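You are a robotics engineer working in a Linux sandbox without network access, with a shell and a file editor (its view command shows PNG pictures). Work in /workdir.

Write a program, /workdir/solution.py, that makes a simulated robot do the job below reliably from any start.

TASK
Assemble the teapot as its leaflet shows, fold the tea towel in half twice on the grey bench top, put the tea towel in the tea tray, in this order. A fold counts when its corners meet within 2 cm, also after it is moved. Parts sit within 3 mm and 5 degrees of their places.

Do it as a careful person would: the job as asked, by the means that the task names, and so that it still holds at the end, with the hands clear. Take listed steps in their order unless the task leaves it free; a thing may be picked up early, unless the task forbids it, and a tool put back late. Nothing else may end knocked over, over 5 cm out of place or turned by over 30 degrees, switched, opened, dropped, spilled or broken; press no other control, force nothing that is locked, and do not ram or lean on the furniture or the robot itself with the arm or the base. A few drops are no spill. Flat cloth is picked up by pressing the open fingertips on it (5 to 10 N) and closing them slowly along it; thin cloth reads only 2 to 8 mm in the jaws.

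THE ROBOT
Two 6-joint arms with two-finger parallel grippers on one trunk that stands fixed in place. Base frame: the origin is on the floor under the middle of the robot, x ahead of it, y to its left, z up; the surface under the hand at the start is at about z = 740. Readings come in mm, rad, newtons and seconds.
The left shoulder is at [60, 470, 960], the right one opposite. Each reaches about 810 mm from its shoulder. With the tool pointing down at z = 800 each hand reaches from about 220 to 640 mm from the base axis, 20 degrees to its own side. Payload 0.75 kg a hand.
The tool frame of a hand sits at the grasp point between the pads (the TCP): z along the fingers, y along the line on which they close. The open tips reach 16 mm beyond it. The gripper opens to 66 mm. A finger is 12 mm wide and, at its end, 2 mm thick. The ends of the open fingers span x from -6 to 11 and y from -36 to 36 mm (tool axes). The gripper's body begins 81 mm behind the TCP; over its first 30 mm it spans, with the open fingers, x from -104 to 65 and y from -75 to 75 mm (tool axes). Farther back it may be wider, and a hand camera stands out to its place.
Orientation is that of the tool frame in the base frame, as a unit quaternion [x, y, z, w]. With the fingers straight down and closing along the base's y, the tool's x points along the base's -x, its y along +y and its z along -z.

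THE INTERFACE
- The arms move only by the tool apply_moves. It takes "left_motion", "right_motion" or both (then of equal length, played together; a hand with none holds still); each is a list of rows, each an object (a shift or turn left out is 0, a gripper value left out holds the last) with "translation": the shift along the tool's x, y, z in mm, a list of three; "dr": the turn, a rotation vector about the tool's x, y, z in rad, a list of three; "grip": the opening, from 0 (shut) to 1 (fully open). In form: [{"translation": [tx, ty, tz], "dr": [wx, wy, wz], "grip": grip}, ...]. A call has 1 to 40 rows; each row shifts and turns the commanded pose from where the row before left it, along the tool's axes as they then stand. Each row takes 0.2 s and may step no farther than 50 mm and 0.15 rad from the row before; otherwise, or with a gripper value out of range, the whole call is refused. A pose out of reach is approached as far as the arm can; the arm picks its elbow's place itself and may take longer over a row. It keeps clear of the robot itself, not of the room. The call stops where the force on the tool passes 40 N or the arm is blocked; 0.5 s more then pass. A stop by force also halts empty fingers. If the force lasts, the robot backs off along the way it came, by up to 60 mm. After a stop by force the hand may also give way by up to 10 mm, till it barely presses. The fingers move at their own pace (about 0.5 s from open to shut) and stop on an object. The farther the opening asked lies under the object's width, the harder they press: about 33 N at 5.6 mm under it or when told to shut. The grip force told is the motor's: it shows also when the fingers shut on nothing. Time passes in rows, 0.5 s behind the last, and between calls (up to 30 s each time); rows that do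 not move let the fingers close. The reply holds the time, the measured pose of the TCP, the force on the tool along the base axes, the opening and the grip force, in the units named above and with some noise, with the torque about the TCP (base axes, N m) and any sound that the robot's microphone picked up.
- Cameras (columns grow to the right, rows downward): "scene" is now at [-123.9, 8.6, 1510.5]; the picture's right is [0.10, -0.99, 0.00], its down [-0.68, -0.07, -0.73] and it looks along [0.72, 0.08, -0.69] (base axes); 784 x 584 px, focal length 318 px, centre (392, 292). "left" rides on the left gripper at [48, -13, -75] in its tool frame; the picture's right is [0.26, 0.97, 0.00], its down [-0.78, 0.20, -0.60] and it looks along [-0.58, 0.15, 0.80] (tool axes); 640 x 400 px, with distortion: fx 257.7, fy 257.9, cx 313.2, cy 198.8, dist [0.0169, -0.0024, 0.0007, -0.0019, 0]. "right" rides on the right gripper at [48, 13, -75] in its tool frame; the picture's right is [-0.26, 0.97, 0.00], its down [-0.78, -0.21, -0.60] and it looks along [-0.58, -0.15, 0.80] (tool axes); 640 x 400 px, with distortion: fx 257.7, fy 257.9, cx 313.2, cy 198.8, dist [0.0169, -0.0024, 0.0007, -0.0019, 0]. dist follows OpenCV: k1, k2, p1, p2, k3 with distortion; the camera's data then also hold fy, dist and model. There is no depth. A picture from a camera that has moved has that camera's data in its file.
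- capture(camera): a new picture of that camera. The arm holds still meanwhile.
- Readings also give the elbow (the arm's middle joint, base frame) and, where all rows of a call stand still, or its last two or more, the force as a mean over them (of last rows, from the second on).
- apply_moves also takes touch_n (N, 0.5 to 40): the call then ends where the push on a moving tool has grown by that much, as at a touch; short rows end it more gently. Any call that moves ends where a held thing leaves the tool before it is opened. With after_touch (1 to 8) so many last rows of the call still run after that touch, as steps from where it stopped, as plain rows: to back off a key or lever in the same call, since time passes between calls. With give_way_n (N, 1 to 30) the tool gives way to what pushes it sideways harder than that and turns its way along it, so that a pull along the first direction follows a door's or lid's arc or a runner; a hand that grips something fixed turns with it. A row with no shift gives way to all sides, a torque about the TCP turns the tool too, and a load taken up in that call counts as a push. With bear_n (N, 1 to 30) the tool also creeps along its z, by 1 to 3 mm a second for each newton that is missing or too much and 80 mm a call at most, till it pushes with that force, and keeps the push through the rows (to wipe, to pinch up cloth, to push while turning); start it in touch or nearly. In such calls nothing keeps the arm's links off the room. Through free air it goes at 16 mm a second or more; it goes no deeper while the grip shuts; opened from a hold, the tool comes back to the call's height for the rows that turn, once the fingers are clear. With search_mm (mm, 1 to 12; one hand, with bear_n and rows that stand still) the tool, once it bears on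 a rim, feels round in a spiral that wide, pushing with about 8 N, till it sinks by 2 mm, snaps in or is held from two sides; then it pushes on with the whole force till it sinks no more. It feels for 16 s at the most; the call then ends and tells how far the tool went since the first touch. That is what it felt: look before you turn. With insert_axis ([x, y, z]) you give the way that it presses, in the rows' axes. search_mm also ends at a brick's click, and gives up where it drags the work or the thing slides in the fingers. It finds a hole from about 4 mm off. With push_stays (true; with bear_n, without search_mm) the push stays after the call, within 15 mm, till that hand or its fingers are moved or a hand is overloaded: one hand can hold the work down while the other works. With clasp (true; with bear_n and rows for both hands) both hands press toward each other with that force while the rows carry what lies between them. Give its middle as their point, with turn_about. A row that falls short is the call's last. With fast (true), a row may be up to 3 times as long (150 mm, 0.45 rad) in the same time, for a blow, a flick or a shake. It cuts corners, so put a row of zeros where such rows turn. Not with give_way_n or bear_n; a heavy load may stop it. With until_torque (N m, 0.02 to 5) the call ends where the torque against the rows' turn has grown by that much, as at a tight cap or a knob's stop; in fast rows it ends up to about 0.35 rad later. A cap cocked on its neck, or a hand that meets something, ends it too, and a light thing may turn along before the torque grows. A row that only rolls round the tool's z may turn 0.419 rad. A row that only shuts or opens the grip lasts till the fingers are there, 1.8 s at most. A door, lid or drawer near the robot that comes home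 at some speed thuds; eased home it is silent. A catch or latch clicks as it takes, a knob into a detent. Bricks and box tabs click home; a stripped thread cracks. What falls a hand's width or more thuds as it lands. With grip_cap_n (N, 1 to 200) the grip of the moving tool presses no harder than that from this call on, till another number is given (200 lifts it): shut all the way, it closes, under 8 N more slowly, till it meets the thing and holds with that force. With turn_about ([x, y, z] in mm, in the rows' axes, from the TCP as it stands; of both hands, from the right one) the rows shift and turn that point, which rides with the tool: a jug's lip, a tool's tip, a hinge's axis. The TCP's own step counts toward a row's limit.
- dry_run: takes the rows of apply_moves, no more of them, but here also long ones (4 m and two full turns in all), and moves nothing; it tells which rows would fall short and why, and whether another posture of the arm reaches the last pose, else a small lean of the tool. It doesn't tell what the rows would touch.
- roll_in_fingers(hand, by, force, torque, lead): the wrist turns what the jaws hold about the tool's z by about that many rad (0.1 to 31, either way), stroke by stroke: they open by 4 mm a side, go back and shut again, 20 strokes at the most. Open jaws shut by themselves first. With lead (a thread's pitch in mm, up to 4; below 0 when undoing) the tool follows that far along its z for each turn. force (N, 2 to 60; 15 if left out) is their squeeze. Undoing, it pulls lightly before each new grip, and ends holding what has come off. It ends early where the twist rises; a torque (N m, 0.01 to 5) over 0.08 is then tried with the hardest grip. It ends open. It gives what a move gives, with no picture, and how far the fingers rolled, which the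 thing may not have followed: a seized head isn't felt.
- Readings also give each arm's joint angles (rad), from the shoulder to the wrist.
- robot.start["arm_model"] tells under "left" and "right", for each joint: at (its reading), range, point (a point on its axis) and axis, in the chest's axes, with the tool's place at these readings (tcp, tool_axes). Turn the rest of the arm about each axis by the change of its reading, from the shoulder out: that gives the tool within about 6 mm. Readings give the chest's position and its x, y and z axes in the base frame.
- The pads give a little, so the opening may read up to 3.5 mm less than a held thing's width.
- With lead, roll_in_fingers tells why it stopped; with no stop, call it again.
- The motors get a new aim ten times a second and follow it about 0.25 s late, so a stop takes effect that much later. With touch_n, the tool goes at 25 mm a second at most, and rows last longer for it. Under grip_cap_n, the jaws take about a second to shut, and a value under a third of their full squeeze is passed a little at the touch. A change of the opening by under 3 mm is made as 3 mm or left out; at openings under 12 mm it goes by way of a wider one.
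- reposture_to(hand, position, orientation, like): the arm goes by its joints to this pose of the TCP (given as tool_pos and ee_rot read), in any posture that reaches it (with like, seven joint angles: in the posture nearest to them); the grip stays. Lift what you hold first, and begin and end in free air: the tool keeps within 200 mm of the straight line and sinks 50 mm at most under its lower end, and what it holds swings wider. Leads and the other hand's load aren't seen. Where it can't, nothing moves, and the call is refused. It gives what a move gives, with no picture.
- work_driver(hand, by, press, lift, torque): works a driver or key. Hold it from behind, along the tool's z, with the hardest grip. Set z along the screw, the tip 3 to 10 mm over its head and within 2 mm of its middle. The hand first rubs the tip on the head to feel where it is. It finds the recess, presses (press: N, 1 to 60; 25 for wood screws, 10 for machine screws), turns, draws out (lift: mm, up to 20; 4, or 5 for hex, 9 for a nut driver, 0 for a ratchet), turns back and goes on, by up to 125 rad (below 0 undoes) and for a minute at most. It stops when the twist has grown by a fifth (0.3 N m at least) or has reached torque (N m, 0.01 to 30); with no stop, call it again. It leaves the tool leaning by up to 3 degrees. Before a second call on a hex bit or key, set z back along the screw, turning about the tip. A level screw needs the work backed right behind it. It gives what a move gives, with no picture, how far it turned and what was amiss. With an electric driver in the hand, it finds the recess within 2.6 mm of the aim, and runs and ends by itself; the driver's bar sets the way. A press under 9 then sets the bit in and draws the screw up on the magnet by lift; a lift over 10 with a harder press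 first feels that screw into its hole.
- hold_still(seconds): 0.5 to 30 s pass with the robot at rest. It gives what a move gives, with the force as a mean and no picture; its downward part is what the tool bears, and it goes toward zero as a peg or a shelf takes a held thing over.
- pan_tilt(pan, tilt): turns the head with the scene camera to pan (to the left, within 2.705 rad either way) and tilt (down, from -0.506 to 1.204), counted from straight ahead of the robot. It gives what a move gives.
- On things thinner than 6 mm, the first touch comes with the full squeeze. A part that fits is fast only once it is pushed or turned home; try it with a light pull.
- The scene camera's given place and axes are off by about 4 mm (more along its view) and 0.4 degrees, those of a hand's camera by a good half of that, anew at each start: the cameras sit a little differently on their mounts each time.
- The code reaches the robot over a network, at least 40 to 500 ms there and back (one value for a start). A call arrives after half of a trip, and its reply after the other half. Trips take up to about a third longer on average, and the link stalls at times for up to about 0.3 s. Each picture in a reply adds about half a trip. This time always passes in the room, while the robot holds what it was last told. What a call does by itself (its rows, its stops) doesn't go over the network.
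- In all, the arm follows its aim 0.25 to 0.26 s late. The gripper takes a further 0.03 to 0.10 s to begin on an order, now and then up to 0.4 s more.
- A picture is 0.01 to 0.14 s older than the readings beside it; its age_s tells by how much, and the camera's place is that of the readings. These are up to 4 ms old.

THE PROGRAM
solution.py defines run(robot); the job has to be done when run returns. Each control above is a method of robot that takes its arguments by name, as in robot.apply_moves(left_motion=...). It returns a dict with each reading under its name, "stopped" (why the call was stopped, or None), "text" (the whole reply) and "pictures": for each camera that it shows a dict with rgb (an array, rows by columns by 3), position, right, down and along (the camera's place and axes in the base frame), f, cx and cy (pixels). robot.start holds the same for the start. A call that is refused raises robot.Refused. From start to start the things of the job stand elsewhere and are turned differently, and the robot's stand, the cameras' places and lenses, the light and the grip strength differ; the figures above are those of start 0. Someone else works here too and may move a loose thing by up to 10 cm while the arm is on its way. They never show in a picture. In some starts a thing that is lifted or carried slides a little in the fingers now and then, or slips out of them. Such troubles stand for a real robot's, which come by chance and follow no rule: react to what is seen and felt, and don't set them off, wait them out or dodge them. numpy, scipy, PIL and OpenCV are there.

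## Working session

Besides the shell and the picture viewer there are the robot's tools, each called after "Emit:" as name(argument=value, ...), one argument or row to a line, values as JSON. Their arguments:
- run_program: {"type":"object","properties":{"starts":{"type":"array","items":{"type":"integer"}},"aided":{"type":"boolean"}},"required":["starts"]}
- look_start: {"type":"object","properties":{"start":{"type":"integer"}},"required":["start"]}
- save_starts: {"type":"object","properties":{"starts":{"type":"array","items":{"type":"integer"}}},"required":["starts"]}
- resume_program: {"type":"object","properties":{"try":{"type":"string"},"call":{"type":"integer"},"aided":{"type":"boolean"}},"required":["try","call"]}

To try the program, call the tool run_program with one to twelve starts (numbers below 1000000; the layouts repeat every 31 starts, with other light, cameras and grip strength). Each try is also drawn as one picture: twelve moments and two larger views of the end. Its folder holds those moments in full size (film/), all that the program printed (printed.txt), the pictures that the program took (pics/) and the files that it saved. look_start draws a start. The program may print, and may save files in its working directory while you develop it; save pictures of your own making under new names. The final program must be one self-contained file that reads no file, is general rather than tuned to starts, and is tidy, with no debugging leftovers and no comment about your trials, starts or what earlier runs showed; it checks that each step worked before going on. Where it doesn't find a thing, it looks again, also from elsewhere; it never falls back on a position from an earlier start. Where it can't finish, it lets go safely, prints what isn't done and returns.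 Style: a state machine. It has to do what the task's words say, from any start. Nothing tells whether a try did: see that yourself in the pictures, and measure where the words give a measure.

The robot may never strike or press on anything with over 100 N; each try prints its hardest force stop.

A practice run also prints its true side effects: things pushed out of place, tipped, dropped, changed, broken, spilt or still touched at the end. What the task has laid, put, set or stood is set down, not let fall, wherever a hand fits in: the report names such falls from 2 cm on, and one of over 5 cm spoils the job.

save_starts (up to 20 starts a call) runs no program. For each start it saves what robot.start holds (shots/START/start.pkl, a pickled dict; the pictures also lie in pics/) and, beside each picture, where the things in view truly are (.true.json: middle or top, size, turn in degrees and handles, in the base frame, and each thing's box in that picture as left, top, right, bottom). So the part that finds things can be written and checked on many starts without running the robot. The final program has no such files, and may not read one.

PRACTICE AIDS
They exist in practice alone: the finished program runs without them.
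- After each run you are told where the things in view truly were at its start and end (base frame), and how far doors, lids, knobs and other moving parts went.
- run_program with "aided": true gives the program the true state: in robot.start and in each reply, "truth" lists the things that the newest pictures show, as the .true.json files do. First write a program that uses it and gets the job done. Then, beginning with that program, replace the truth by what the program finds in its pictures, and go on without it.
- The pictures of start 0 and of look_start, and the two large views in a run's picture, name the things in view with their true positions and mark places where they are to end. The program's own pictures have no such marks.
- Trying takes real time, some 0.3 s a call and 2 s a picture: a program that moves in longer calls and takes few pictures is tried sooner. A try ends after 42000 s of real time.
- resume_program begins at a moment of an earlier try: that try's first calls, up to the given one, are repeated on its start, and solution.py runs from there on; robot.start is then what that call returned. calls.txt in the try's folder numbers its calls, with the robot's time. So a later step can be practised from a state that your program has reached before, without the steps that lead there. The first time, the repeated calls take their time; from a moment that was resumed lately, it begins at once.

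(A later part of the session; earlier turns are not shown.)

View /tmp/m.png

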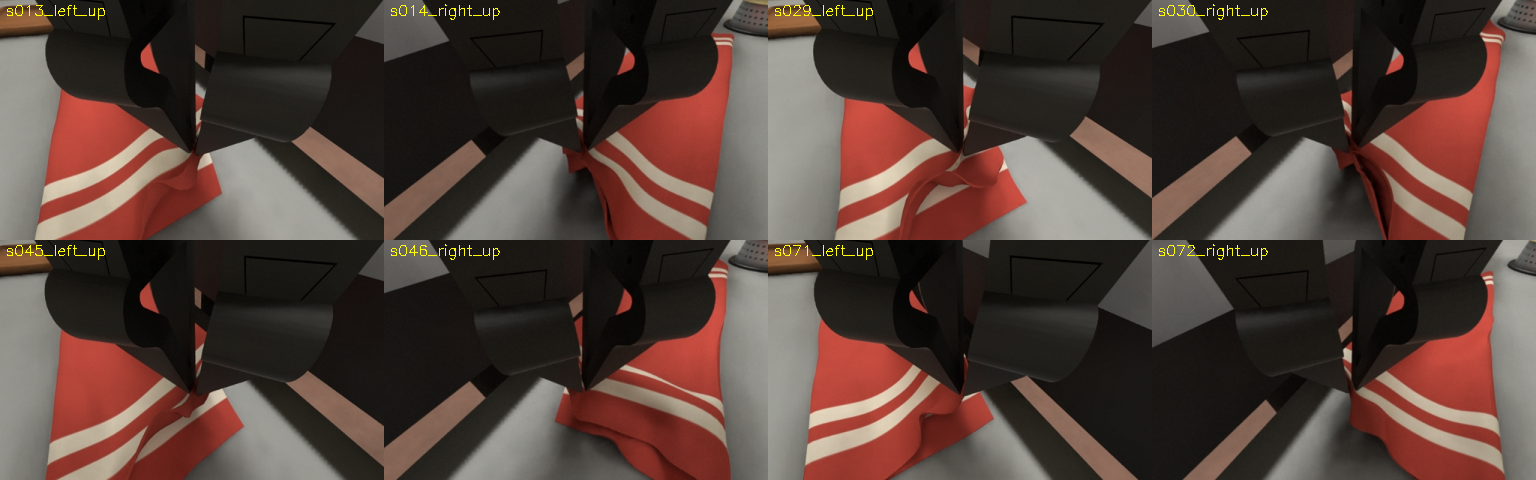

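```bash
cd /workdir && ls . src dev && wc -l src/*.py && cat build.py && cat src/00_head.py src/10_arm.py src/20_view.py
```

```text
.:
build.py
dev
log.txt
pics
runs
shots
solution.py
src
start0
tab.py

dev:
asm.py
ba.pkl
ba.py
c1.py
c2.py
c3.py
c4.py
c5.py
c6.py
c7.py
c8.py
c9.py
cal_t.py
cal_u.py
cam.py
cl.py
cloth1.py
col.py
crop.py
dbg.py
errfit.py
fing1.py
fing2.py
fit_t.py
hold_s.py
hold_t.py
kin.py
kin2.py
kin3.py
kin4.py
last.sh
lay.py
lib0.py
lib1.py
log.txt
mark.py
mark_t.py
mk.sh
mont.py
ov.py
prof.py
rep.py
scan_t.py
seat_t.py
sheet.py
sol.py
stiff.py
survey0.py
vw.py

src:
00_head.py
10_arm.py
20_view.py
30_parts.py
40_calib.py
50_bench.py
60_grasp.py
70_worker.py
75_assembly.py
   61 src/00_head.py
  211 src/10_arm.py
  130 src/20_view.py
  203 src/30_parts.py
   65 src/40_calib.py
  145 src/50_bench.py
   39 src/60_grasp.py
  108 src/70_worker.py
  231 src/75_assembly.py
 1193 total
import sys,glob
# build.py final | dev [main file]
mode=sys.argv[1];out=[]
files=sorted(glob.glob('src/*.py'))
for f in files:
    s=open(f).read()
    if mode=='final': s=''.join(l for l in s.splitlines(True) if '#DBG' not in l)
    out.append(s.rstrip('\n')+'\n')
    if mode!='final' and f.endswith('00_head.py'): out.append(open('dev/dbg.py').read())
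if len(sys.argv)>3:
    import pickle,base64
    out.append('STATES=%r\n'%base64.b64encode(pickle.dumps([pickle.load(open(f,'rb')) for f in sys.argv[3:]])))
if len(sys.argv)>2: out.append(open(sys.argv[2]).read())
open('dev/sol.py' if mode=='lib' else 'solution.py','w').write('\n\n'.join(out))
"""Assemble the teapot, fold the tea towel twice and lay it in the tea tray.

Lengths are in mm and angles in rad, in the robot's base frame unless said otherwise.
"""
from collections import namedtuple

import cv2
import numpy as np
from scipy.optimize import least_squares
from scipy.spatial import cKDTree
from scipy.spatial.transform import Rotation

DEG = np.pi / 180
BENCH = 740.0
UP = np.array([0.0, 0.0, 1.0])


class StepFailed(Exception):
    """A step did not come out as it should."""


def rot(vector):
    return Rotation.from_rotvec(vector).as_matrix()


def rot_y(angle):
    c, s = np.cos(angle), np.sin(angle)
    return np.array([[c, 0, s], [0, 1, 0], [-s, 0, c]])


def rot_z(angle):
    c, s = np.cos(angle), np.sin(angle)
    return np.array([[c, -s, 0], [s, c, 0], [0, 0, 1]])


def rotvec(matrix):
    return Rotation.from_matrix(matrix).as_rotvec()


def length(vector):
    return np.linalg.norm(vector, axis=-1)


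def unit(vector):
    return vector / (length(vector)[..., None] + 1e-12)


def at_height(point, z):
    return np.array([point[0], point[1], z], float)


def bearing(vector):
    return np.arctan2(vector[1], vector[0])


def direction(angle):
    return np.array([np.cos(angle), np.sin(angle), 0.0])


def wrap(angle, period=2 * np.pi):
    return (angle + period / 2) % period - period / 2
# ---------------------------------------------------------------- arms

UPPER_ARM, FOREARM, HAND = 305.85, 300.0, 199.7
MAX_OPENING = 66.0
FINGERTIP = np.array([3.5, 0.0, 16.0])
TOOL_DOWN = np.diag([-1.0, 1.0, -1.0])
CAMERA_MOUNT = {"left": ([47.72, -12.53, -76.33], [-0.5437, -0.4186, 1.2640]),
                "right": ([48.93, 12.48, -74.88], [-0.4482, -0.5821, 1.7588])}


class Arm:
    """Kinematics, calibration and friction state of one arm. A pose is (point, axes)."""

    def __init__(self, side):
        self.side = side
        self.sign = 1 if side == "left" else -1
        self.shoulder = self.given_shoulder = np.array([60.0, 470.0 * self.sign, 960.0])
        self.stand = np.eye(3)      # how the arm is tilted on its shoulder
        self.mount = (np.array(CAMERA_MOUNT[side][0]), rot(CAMERA_MOUNT[side][1]))
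        self.joints = np.zeros(6)   # as the motors read them
        self.offset = np.zeros(6)   # true angle minus reading
        self.slack = np.zeros(6)    # where each aim stands in its friction band, -1 to 1
        self.opening = MAX_OPENING
        self.force = np.zeros(3)

    def chain(self, q):
        """Elbow, wrist, TCP and tool axes at the joint angles q."""
        upper = self.stand @ rot_z(q[0]) @ rot_y(q[1])
        fore = upper @ rot_y(q[2])
        axes = fore @ rot_z(q[3]) @ rot_y(q[4]) @ rot_z(q[5])
        elbow = self.shoulder + UPPER_ARM * upper[:, 2]
        wrist = elbow + FOREARM * fore[:, 2]
        return elbow, wrist, wrist + HAND * axes[:, 2], axes

    def forward(self, q):
        return self.chain(q)[2:]

    def inverse(self, pose):
        return self.angles((pose[0] - self.shoulder) @ self.stand, self.stand.T @ pose[1])

    @staticmethod
    def angles(point, axes):
        """The joint angles for a pose given in the shoulder's frame."""
        wrist = point - HAND * axes[:, 2]
        cosine = (wrist @ wrist - UPPER_ARM ** 2 - FOREARM ** 2) / (2 * UPPER_ARM * FOREARM)
        elbow = np.arccos(np.clip(cosine, -1, 1))
        waist = bearing(wrist)
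        shoulder = (np.arctan2(length(wrist[:2]), wrist[2])
                    - np.arctan2(FOREARM * np.sin(elbow), UPPER_ARM + FOREARM * np.cos(elbow)))
        rest = (rot_z(waist) @ rot_y(shoulder + elbow)).T @ axes
        twist = wrap(np.arctan2(rest[1, 2], rest[0, 2]), np.pi)
        rest = rot_z(-twist) @ rest
        return np.array([waist, shoulder, elbow, twist,
                         np.arctan2(rest[0, 2], rest[2, 2]), np.arctan2(rest[1, 0], rest[1, 1])])

    def reaches(self, pose):
        """Whether the pose keeps clear of the joints' ends and of a straight elbow or wrist."""
        q = self.inverse(pose) / DEG
        return q[1] < 77 and 28 < q[2] < 158 and length((pose[0] - self.shoulder)[:2]) > 165 and abs(q[3]) < 75 and 12 < q[4] < 115 and abs(q[5]) < 166

    @property
    def pose(self):
        return self.forward(self.joints + self.offset)

    def facing(self, point, lean=0.0, roll=0.0):
        """Tool axes pointing down at a point, leaning away from the shoulder."""
        return rot_z(bearing(point - self.shoulder)) @ rot_y(-lean) @ rot_z(roll) @ TOOL_DOWN

    @staticmethod
    def friction(q):
        """Sag under gravity and half the width of the friction band, for each joint."""
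        fore, hand = np.sin(q[1] + q[2]), np.sin(q[1] + q[2] + q[4])
        load = np.sin(q[1]) + 0.76 * fore + 0.19 * hand
        sag = np.array([0, 14.2 * load, 9.2 * fore, 0, 5.2 * hand, 0])
        band = np.array([2.2, 4.3 + 6.6 * abs(load), 5.5, 2.1, 2.6, 2.1])
        return sag / 1000, band / 1000

    def aim(self, q, slack):
        sag, band = self.friction(q)
        return q - sag + slack * band

    def aims(self, path):
        """Joint aims that take the tool along the path, beginning with the present aim."""
        q, slack = self.joints, self.slack
        aims = [self.aim(q, slack)]
        for index, pose in enumerate(path):
            goal = self.inverse(pose) - self.offset
            ahead = np.clip(slack + (goal - q) / 0.0005, -1, 1)
            if index == 0:
                aims.append(self.aim(q, slack + 0.8 * (ahead - slack)))
            q, slack = goal, ahead
            aims.append(self.aim(q, slack))
        return np.array(aims)

    def read(self, reply, aim=None):
        """Take in the readings, and work out where the last aim stands in the friction band."""
        side = self.side
        axes = Rotation.from_quat(reply[side + "_ee_rot"]).as_matrix()
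        self.joints = self.angles(reply[side + "_tool_pos"] - self.given_shoulder, axes)
        self.opening = reply[side + "_gripper_width"]
        self.force = np.array(reply[side + "_ft_force"])
        if aim is not None:
            sag, band = self.friction(self.joints)
            self.slack = np.clip((aim - self.joints + sag) / band, -1, 1)

    def line(self, goal, step=30.0, start=None, count=None):
        """Poses along a straight line; the hand turns the way that its wrist allows."""
        point, axes = start = start or self.pose
        change = self.inverse(goal) - self.inverse(start)
        yaw = rotvec(goal[1] @ axes.T)[2]
        yaw += 2 * np.pi * np.round((change[0] - change[5] - yaw) / (2 * np.pi))
        rest = rotvec(rot_z(-yaw) @ goal[1] @ axes.T)
        turn = abs(yaw) + length(rest)
        count = count or int(np.ceil(max(length(goal[0] - point) / step, turn / min(0.12, step / 150), 1)))
        return [(point + (goal[0] - point) * t, rot_z(yaw * t) @ rot(rest * t) @ axes)
                for t in np.arange(1, count + 1) / count]


def tips_of(pose):
    return pose[0] + pose[1] @ FINGERTIP


def tips_at(point, axes):
    return point - axes @ FINGERTIP, axes


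def raised(pose, height):
    return pose[0] + height * UP, pose[1]


def rows_between(poses):
    return [{"translation": (a[1].T @ (b[0] - a[0])).tolist(), "dr": rotvec(a[1].T @ b[1]).tolist()}
            for a, b in zip(poses, poses[1:])]


class Rig:
    """The robot's motions, in true poses."""

    def __init__(self, robot):
        self.robot = robot
        self.left, self.right = self.arms = Arm("left"), Arm("right")
        for arm in self.arms:
            arm.read(robot.start)

    def play(self, rows, aims=None, **options):
        """One call of apply_moves. Returns whether it ended at a touch that was asked for."""
        reply = self.robot.apply_moves(**{arm.side + "_motion": rows[arm] for arm in rows}, **options)
        dbg_reply(reply, rows, options)  #DBG
        stopped = reply["stopped"]
        for arm in self.arms:
            arm.read(reply, (aims or {}).get(arm))
            if stopped and arm in rows:
                arm.read(reply, arm.joints)
        if stopped and "as much as was asked" not in stopped:
            raise StepFailed(stopped)
        return bool(stopped)

    def follow(self, paths, rest=2, **options):
        """Move the arms together along paths of equal length, then let them come to rest."""
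        aims = {arm: arm.aims(path) for arm, path in paths.items()}
        parts = 1
        for arm in aims:
            rows = rows_between([arm.forward(q) for q in aims[arm]])
            parts = np.maximum(parts, [max(length(np.array(row["translation"])) / 46,
                                           length(np.array(row["dr"])) / 0.14) for row in rows])
        rows = {}
        for arm, coarse in aims.items():
            fine = [coarse[0]]
            for a, b, n in zip(coarse, coarse[1:], np.ceil(parts).astype(int)):
                fine += [a + (b - a) * (k + 1) / n for k in range(n)]
            aims[arm] = fine[1:] + fine[-1:] * rest
            rows[arm] = rows_between([arm.forward(q) for q in fine]) + [{}] * rest
        for first in range(0, len(rows[arm]), 40):
            batch = slice(first, first + 40)
            if self.play({arm: rows[arm][batch] for arm in rows},
                         {arm: aims[arm][batch][-1] for arm in rows}, **options):
                return True
        return False

    def move(self, arm, *poses, step=30.0, **options):
        """Move one arm in straight lines through the poses."""
        path = [arm.pose]
        for pose in poses:
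            path += arm.line(pose, step, path[-1])
        return self.follow({arm: path[1:]}, **options)

    def shift(self, arm, by, **options):
        point, axes = arm.pose
        return self.move(arm, (point + by, axes), **options)

    def settle(self, arm, pose, tolerance=1.0, step=15.0):
        """Move to the pose and correct until the readings agree with it."""
        for _ in range(5):
            if length(arm.pose[0] - pose[0]) < tolerance:
                break
            self.move(arm, pose, step=step)

    def press(self, arms, force):
        """Sink in short steps until each hand pushes down with this force; the arms are stiffer close in."""
        for _ in range(14):
            steps = {arm: -UP * max(length((arm.pose[0] - arm.shoulder)[:2]) / 280, 1.2)
                     for arm in arms if arm.force[2] < force}
            if not steps:
                return
            self.play({arm: [{"translation": (step @ arm.pose[1]).tolist()}, {}, {}] for arm, step in steps.items()})
        raise StepFailed("the fingers found nothing to press on")

    def grip(self, arms, *openings, **options):
        """Take the jaws through these openings, in mm."""
        rows = [{"grip": float(np.clip(opening / MAX_OPENING, 0, 1))} for opening in openings] + [{}]
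        self.play({arm: rows for arm in arms}, **options)
# ---------------------------------------------------------------- pictures

# A finger's edges as the hand camera sees them, and its hull; y counts outward from its pad.
FINGER_EDGES = np.array([[[7.3, 0.0, 15.6], [1.3, -0.1, 15.5]],
                         [[-1.8, 0.2, 12.5], [-22.26, 5.91, -43.5]],
                         [[9.44, 2.83, 13.5], [15.83, 16.83, -18.5]]])
FINGER_HULLS = [np.array([[9.3, 0, 15.6], [-0.7, 0, 15.6], [9.3, 2.5, 15.6], [-28, 7, -58], [19, 24, -35],
                          [5, 34, -62]]),
                np.array([[19, 8, -31], [21, 23, -33], [17, 34, -35], [8, 44, -46], [-25, 60, -66], [-25, 20, -66]])]


def on_fingers(points, opening):
    """Points of one finger, placed on both in the tool frame."""
    return [(points + [0, opening / 2, 0]) * [1, sign, 1] for sign in (1, -1)]


class View:
    """A picture with the pose of its camera; a hand's picture follows that arm's calibration."""

    def __init__(self, picture, arm=None, joints=None):
        self.rgb = picture["rgb"]
        self.focal = np.array([picture["f"], picture.get("fy", picture["f"])])
        self.centre = np.array([picture["cx"], picture["cy"]])
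        self.distortion = np.array(picture.get("dist", np.zeros(5)), float)
        self.arm = arm
        hidden = np.pad(np.zeros(np.subtract(self.rgb.shape[:2], 2), np.uint8), 1, constant_values=1)
        if arm:
            self.joints = arm.joints if joints is None else joints
            self.follow_arm()
            for hull in FINGER_HULLS:
                for points in on_fingers(hull, arm.opening):
                    pixels = self.lens((points - arm.mount[0]) @ arm.mount[1]).astype(np.int32)
                    cv2.fillConvexPoly(hidden, cv2.convexHull(pixels), 1)
        else:
            axes = np.column_stack([picture[key] for key in ("right", "down", "along")])
            self.given = np.array(picture["position"], float), rot(rotvec(axes))
            self.correct(np.zeros(6))
        self.clear = cv2.dilate(hidden, np.ones((9, 9))) == 0
        self.smooth = cv2.GaussianBlur(self.rgb.astype(np.float32) + 25, (0, 0), 0.7)
        self.tone = np.log(self.smooth)
        slope = cv2.Sobel(self.tone, -1, 1, 0) + 1j * cv2.Sobel(self.tone, -1, 0, 1)
        # The direction across the edges at each pixel, as a complex number with its angle doubled.
        self.grain = (slope ** 2).sum(2) / ((abs(slope) ** 2).sum(2) + 0.05)
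        # Lightness, red over green and green over blue, each against the bare bench.
        self.colour = (self.tone - self.bench_tone()) @ np.float32([[1 / 3, 1, 0], [1 / 3, -1, 1], [1 / 3, 0, -1]])

    def follow_arm(self):
        point, axes = self.tool = self.arm.forward(self.joints + self.arm.offset)
        self.eye, self.axes = point + axes @ self.arm.mount[0], axes @ self.arm.mount[1]

    def correct(self, error):
        """Shift and turn the scene camera from its given pose, along its own axes."""
        point, axes = self.given
        self.error, self.eye, self.axes = error, point + axes @ error[:3], axes @ rot(error[3:])

    def lens(self, points):
        """Pixels of points given in the camera's frame."""
        k1, k2, p1, p2, _ = self.distortion
        x, y = np.moveaxis(points[..., :2] / np.maximum(points[..., 2:], 1), -1, 0)
        r2 = np.minimum(x * x + y * y, 4)
        gain = 1 + k1 * r2 + k2 * r2 * r2 + np.clip(2 * p1 * y + 2 * p2 * x, -0.1, 0.1)
        return np.stack([x * gain + p2 * r2, y * gain + p1 * r2], -1) * self.focal + self.centre

    def project(self, points):
        return self.lens((points - self.eye) @ self.axes)

    def cast(self, pixel, z):
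        """The point at height z that a pixel shows."""
        ideal = cv2.undistortPoints(((pixel - self.centre) / self.focal).reshape(1, 1, 2), np.eye(3), self.distortion)
        ray = self.axes @ np.append(ideal, 1)
        return self.eye + ray * (z - self.eye[2]) / min(ray[2], -0.05)

    def sample(self, image, pixels):
        x, y = np.moveaxis(np.rint(pixels).astype(int), -1, 0)
        return image[np.clip(y, 0, image.shape[0] - 1), np.clip(x, 0, image.shape[1] - 1)]

    def shows(self, points):
        return self.sample(self.clear, self.project(points))

    def bench_tone(self):
        pixels = self.project(np.mgrid[260:880:10, -480:560:10, BENCH:BENCH + 1].reshape(3, -1).T)
        tones = self.sample(self.tone, pixels[self.sample(self.clear, pixels)])
        grey = tones[abs(tones[:, 0] - tones[:, 1] - 0.05) < 0.2]
        return np.median(grey if len(grey) > 20 else self.tone[self.clear], axis=0)

    def nearest_edges(self, pixels, normals, reach):
        """How far along each normal the likeliest edge lies, and its weight from 0 to 1."""
        steps = np.arange(-reach - 1, reach + 1.01, 0.5)
        shades = 0
        for side in (-1, 0, 1):
            spots = (pixels + side * normals[:, ::-1] * [1, -1])[:, None] + normals[:, None] * steps[:, None]
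            shades += cv2.remap(self.smooth, spots.astype(np.float32), None, cv2.INTER_CUBIC,
                                borderMode=cv2.BORDER_REPLICATE)
        slope = length((shades[:, 2:] - shades[:, :-2]) / shades.mean(1, keepdims=True))
        before, peak, after, steps = slope[:, :-2], slope[:, 1:-1], slope[:, 2:], steps[2:-2]
        merit = np.sqrt(peak) * ((peak >= before) & (peak > after)) * np.exp(-(steps / reach) ** 2)
        best = np.arange(len(pixels)), merit.argmax(1)
        fine = 0.25 * (after - before)[best] / ((2 * peak - before - after)[best] + 1e-9)
        return steps[best[1]] + np.clip(fine, -0.5, 0.5), np.minimum(peak[best] / 0.1, 1) * (merit[best] > 0)


def normals_of(pixels, ahead):
    return unit((ahead - pixels)[:, ::-1] * [1, -1])


def calibrate_mount(arm, pictures):
    """Find where the camera sits on the hand from the fingers, which stay put in all its pictures."""
    view = View({**pictures[0], "rgb": np.mean([picture["rgb"] for picture in pictures], axis=0)}, arm)
    start, end = np.concatenate(on_fingers(FINGER_EDGES, arm.opening)).transpose(1, 0, 2)
    shares = np.linspace(0, 1, 14)[:, None, None]
    points, ahead = [(start + (end - start) * t).reshape(-1, 3) for t in (shares, shares + 0.01)]
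    place, axes = arm.mount

    def mount(change):
        return place + 2 * change[:3], rot(0.25 * DEG * change[3:]) @ axes

    def project(spots, change):
        return view.lens((spots - mount(change)[0]) @ mount(change)[1])

    change = np.zeros(6)
    for reach in (22, 10, 4, 2):
        pixels = project(points, change)
        normals = normals_of(pixels, project(ahead, change))
        gaps, weights = view.nearest_edges(pixels, normals, reach)
        weights *= ((pixels > 3) & (pixels < np.array(view.rgb.shape[1::-1]) - 4)).all(1)
        change = least_squares(
            lambda c: np.append((((project(points, c) - pixels) * normals).sum(1) - gaps) * weights, 0.3 * c),
            change, loss="soft_l1", f_scale=0.15 * reach).x
    dbg("mount", arm.side, change, np.median(abs(gaps)))  #DBG
    arm.mount = mount(change)
```

```bash
cd /workdir && cat src/50_bench.py src/70_worker.py
```

```text
# ---------------------------------------------------------------- what stands on the bench

RED, WOOD = (-0.21, 0.77, 0.09), (-0.31, 0.34, 0.33)
TOWEL_SIZE = np.array([282.0, 402.0])
CLOTH = 1.0
TRAY_FLOOR = BENCH + 6
SQUARE = np.array([[-1, -1, 1], [1, -1, 1], [1, 1, 1], [-1, 1, 1]])
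TOWEL_SHAPE = SQUARE * [*TOWEL_SIZE / 2, 2]
TRAY_SHAPE = SQUARE * [132, 101, 14]
LEAFLET_SHAPE = np.array([[0, -210, 0], [125, -210, 265], [125, 210, 265], [0, 210, 0]])
# The teapot's handle and spout: distance from its axis toward the handle, and height.
HANDLE = np.array([(68, 68), (80, 70), (93, 62), (95, 45), (90, 30), (75, 24)])
SPOUT = np.array([(-73, 32), (-81, 50), (-88, 68), (-95, 81)])
# Boxes round the hand: x from and to, half width beyond the half opening, z from and to.
FINGER_BOXES = [(-7, 12, 9, 0, 16), (-14, 17, 18, -20, 0), (-30, 22, 35, -81, -20)]
BODY_BOX = (-104, 65, 75, -200, -81)
FOREARM_RADIUS = 45
DECK = np.mgrid[172:173, -700:701:25, BENCH:900:30].reshape(3, -1).T


def likeness(view, colour):
    return np.exp(-(((view.colour - colour) / [0.6, 0.22, 0.16]) ** 2).sum(2))


def along_sides(corners, count):
    shares = ((np.arange(count) + 0.5) / count)[:, None, None]
    return (corners + (np.roll(corners, -1, 0) - corners) * shares).reshape(-1, 3)


def inset(corners, point):
    """How far a point lies inside a convex outline whose corners run anticlockwise."""
    inward = np.cross(UP, unit(np.roll(corners, -1, 0) - corners))
    return ((point - corners) * inward).sum(1).min()


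def fit_rectangle(view, image, shape):
    """Where on the bench the shape has the image high inside and low outside: corners and contrast."""
    rim = along_sides(shape, 10)
    inward = np.tile(unit(np.roll(shape, 1, 0) - shape), (10, 1))
    trials = np.mgrid[250:830:30, -720:721:30, -85:90:10].reshape(3, -1).T
    for margin in (30, 12, 6, 4):
        turns = np.array([rot_z(yaw * DEG).T for yaw in trials[:, 2]])
        places = (trials * [1, 1, 0] + BENCH * UP)[:, None]
        inner, outer = [view.sample(image, view.project(places + (rim + inward * side) @ turns))
                        for side in (margin, -margin)]
        contrast = (inner - outer).mean(1)
        best = contrast.argmax()
        trials = trials[best] + np.mgrid[-4:5, -4:5, -4:5].reshape(3, -1).T * [1, 1, 0.3] * margin / 4
    return places[best] + shape @ turns[best], contrast[best]


def handle_bearing(view, foot):
    angles = np.arange(0, 360, 2) * DEG
    match = 0
    for line, colour in ((HANDLE, GREEN), (SPOUT, CREAM)):
        points = np.array([foot + line[:, :1] * direction(angle) + line[:, 1:] * UP for angle in angles])
        beside = ~TEAPOT.hides(points.reshape(-1, 3) - foot + 150 * unit(points.reshape(-1, 3) - view.eye),
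                               view.eye - foot).reshape(len(angles), -1)
        match += ((view.sample(likeness(view, colour), view.project(points)) - 0.3) * beside).sum(1)
    return angles[(match + np.roll(match, 1) + np.roll(match, -1)).argmax()]


def surface(part, handle=0.0):
    """Points all over a part, in its own frame."""
    circle = np.array([direction(angle) for angle in np.arange(0, 360, 20) * DEG])
    points = [r * circle + z * UP for r, z in part.section[:part.section[:, 1].argmax() + 1]] + [[part.height * UP]]
    if part is TEAPOT:
        points += [[(r + 7 * np.sign(r)) * direction(handle) + (z + 7) * UP for r, z in (*HANDLE, *SPOUT)]]
    return np.concatenate(points)


class Bench:
    """Where things were last seen, and how much room they leave."""

    def __init__(self):
        self.feet = {}
        self.handle = 0.0
        self.towel = self.tray = self.leaflet = None

    @property
    def poses(self):
        return {part: (foot, UPRIGHT) for part, foot in self.feet.items()}

    def read_flat_things(self, view):
        paper = np.clip(view.colour[..., 0] / 0.25, 0, 1)
        cloth = cv2.morphologyEx(likeness(view, RED), cv2.MORPH_CLOSE, np.ones((15, 15)))
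        for name, image, shape in (("towel", cloth, TOWEL_SHAPE), ("tray", likeness(view, WOOD), TRAY_SHAPE),
                                   ("leaflet", paper, LEAFLET_SHAPE)):
            corners, contrast = fit_rectangle(view, image, shape)
            dbg(name, corners.mean(0), bearing(corners[3] - corners[0]) / DEG, contrast)  #DBG
            if contrast > 0.2:
                setattr(self, name, corners)

    def on_top(self, point):
        """The point put on the bench, the flat towel or the tray's floor, whichever is there."""
        return at_height(point, TRAY_FLOOR if inset(self.tray, point) > 0 else BENCH + CLOTH * (inset(self.towel, point) > 0))

    def open_spots(self, clearance, *without):
        """Points on the bare bench or well inside the flat towel, so far from every thing."""
        near = cKDTree(self.obstacles(*without)[:, :2])
        return [self.on_top(spot) for spot in np.mgrid[290:620:30, -600:601:30, BENCH:BENCH + 1].reshape(3, -1).T
                if abs(inset(self.towel, spot)) > 45 and inset(self.tray, spot) < 0
                and near.query(spot[:2])[0] > clearance]

    def obstacles(self, *without):
        low, high = self.leaflet[[0, 3]], self.leaflet[[1, 2]]
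        points = [DECK, along_sides(self.tray, 12) + 4 * UP]
        points += [along_sides(low + (high - low) * share, 15)[::2] for share in np.linspace(0, 1, 12)]
        points += [along_sides(self.leaflet, 15)]
        points += [foot + surface(part, self.handle) for part, foot in self.feet.items() if part not in without]
        return np.concatenate(points)


def room(arm, pose, opening, obstacles):
    """The least distance from the hand and forearm to the obstacles."""
    points = (obstacles - pose[0]) @ pose[1]
    boxes = [(x0, x1, y + opening / 2, z0, z1) for x0, x1, y, z0, z1 in FINGER_BOXES] + [BODY_BOX]
    gaps = [length(points - np.clip(points, (x0, -y, z0), (x1, y, z1))).min() for x0, x1, y, z0, z1 in boxes]
    elbow, wrist = arm.chain(arm.inverse(pose))[:2]
    shares = np.clip((obstacles - elbow) @ (wrist - elbow) / FOREARM ** 2, 0, 1)
    return min(*gaps, length(obstacles - elbow - shares[:, None] * (wrist - elbow)).min() - FOREARM_RADIUS)


def tool_axes(heading, lean):
    """The fingers point down, leaning toward the heading, and close level across it."""
    return rot_z(heading) @ rot_y(-lean) @ TOOL_DOWN


def route(arm, goal, obstacles, load=None, step=30.0):
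    """A path to the goal that rises only as far as needed. load: points of a held thing, in the tool frame."""
    near = cKDTree(obstacles)

    def free(pose):
        return (room(arm, pose, arm.opening, obstacles) > 18
                and (load is None or near.query(pose[0] + load @ pose[1].T)[0].min() > 15))

    line = [arm.pose] + arm.line(goal, step)
    lifts = np.array([next((lift for lift in range(0, 300, 15) if free(raised(pose, lift))), 300) for pose in line])
    lifts = np.minimum(np.maximum.accumulate(lifts), np.maximum.accumulate(lifts[::-1])[::-1])
    lifts = np.max([lifts, np.append(lifts[1:], 0), np.append(0, lifts[:-1])], axis=0)
    path = line[:1]
    for pose in [*map(raised, line, lifts), goal]:
        if length(pose[0] - path[-1][0]) > 0 or pose[1] is not path[-1][1]:
            path += arm.line(pose, 1.4 * step, path[-1])
    return path[1:]
# ---------------------------------------------------------------- looking and getting about

class Worker(Rig):
    """The robot with its cameras and what it knows of the bench."""

    def __init__(self, robot):
        super().__init__(robot)
        self.bench = Bench()
        self.scene_error = np.zeros(6)

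    def picture(self, camera):
        return self.robot.capture(camera=camera)["pictures"][camera]

    def hand_view(self, arm):
        return dbg_view(self.picture(arm.side), arm)  #DBG
        return View(self.picture(arm.side), arm)

    def scene_view(self):
        view = View(self.picture("scene"))
        view.correct(self.scene_error)
        return view

    def turn_head(self, attempt):
        self.robot.pan_tilt(pan=(0.05, 0.4, -0.3)[attempt % 3], tilt=0.88)

    def travel(self, arm, goal, part=None, load=None, step=35.0):
        self.follow({arm: route(arm, goal, self.bench.obstacles(part), load, step)})

    def park(self, *arms):
        """Take the hands up and aside, out of the scene camera's way."""
        for arm in arms:
            point = np.array([230, 660 * arm.sign, 1060.0])
            if length(arm.pose[0] - point) > 30:
                lift = np.clip(1000 - arm.pose[0][2], 0, 120)
                back = 0.25 * at_height(arm.shoulder - arm.pose[0], 0) * (length(arm.shoulder - arm.pose[0]) > 450)
                high = at_height(arm.pose[0] + back, max(arm.pose[0][2], 1030))
                self.move(arm, raised(arm.pose, lift), (high, arm.facing(high)), (point, arm.facing(point)), step=40)

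    def survey_pictures(self, arm, targets, swing):
        """Pictures of each target from two sides, with the joint angles at which they were taken."""
        shots = []
        for index, target in enumerate(targets):
            for side, least in ((1, 25), (-1, 50))[::(-1) ** index]:
                heading = bearing(target - arm.shoulder) + side * swing
                for slant in range(least, 70, 5):
                    axes = tool_axes(heading, min(slant - 25, 25) * DEG)
                    eye = at_height(target, 1010) - direction(heading) * (1010 - target[2]) * np.tan(slant * DEG)
                    pose = eye - axes @ arm.mount[0], axes
                    clear_of_arm = length((eye - arm.shoulder)[:2]) > 165
                    if clear_of_arm and arm.reaches(pose) and room(arm, pose, MAX_OPENING, self.bench.obstacles()) > 40:
                        self.travel(arm, pose)
                        shots.append((self.picture(arm.side), arm.joints))
                        break
        self.park(arm)
        return shots

    def feel_bench(self, arm):
        """Touch down lightly at spots far apart; returns the joint angles and the height at each."""
        obstacles = self.bench.obstacles()
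        poses = [tips_at(spot, arm.facing(spot)) for spot in self.bench.open_spots(60)]
        poses = [pose for pose in poses if arm.reaches(raised(pose, 60)) and arm.reaches(pose)
                 and room(arm, pose, MAX_OPENING, obstacles) > 20]
        touches, visited = [], [arm.shoulder * [1, 2, 1]]
        for _ in range(min(4, len(poses))):
            pose = max(poses, key=lambda pose: length(pose[0] - visited).min())
            self.travel(arm, raised(pose, 30))
            self.move(arm, raised(pose, 5), step=5)
            self.press([arm], 8)
            dbg("touch", arm.side, tips_of(pose), tips_of(arm.pose) - tips_of(pose), arm.force)  #DBG
            touches.append((arm, arm.joints, tips_of(pose)[2]))
            visited.append(pose[0])
            self.move(arm, raised(pose, 30), step=10)
        self.park(arm)
        return touches

    def survey(self, attempt):
        """Find everything, and calibrate both arms on the parts."""
        self.grip(self.arms, MAX_OPENING)
        self.park(*self.arms)
        self.turn_head(attempt)
        bench, scene = self.bench, self.scene_view()
        found = [scan(scene, part) for part in PARTS]
        bench.read_flat_things(scene)
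        missing = [s.part.name for s in found if s.merit < GOOD_MATCH]
        missing += [name for name in ("towel", "tray", "leaflet") if getattr(bench, name) is None]
        if missing:
            raise StepFailed("not found: " + ", ".join(missing))
        bench.feet = {s.part: s.foot for s in found}
        bench.handle = handle_bearing(scene, bench.feet[TEAPOT])
        views = []
        for arm in self.arms:
            targets = sorted(bench.feet.values(), key=lambda foot: length(foot - arm.shoulder))[:3 + attempt]
            shots = self.survey_pictures(arm, targets, (35 - 20 * attempt) * DEG)
            if len(shots) < 3:
                raise StepFailed(f"too few places for the {arm.side} hand to look from")
            calibrate_mount(arm, [picture for picture, _ in shots])
            views += [View(picture, arm, joints) for picture, joints in shots]
        calibration = Calibration(self.arms, scene, found)
        calibration.add_views(views)
        for arm in self.arms:
            calibration.touches += self.feel_bench(arm)
        calibration.adjust()
        dbg("cal", [(a.offset / DEG, a.shoulder - a.given_shoulder, rotvec(a.stand) / DEG) for a in self.arms], np.array([tips_of(a.forward(q + a.offset))[2] - z for a, q, z in calibration.touches]))  #DBG
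        bench.feet, self.scene_error = calibration.feet, scene.error
        bench.read_flat_things(scene)
        dbg("handle", bench.handle / DEG - 360, [(p.name, f[:2]) for p, f in bench.feet.items()])  #DBG
```

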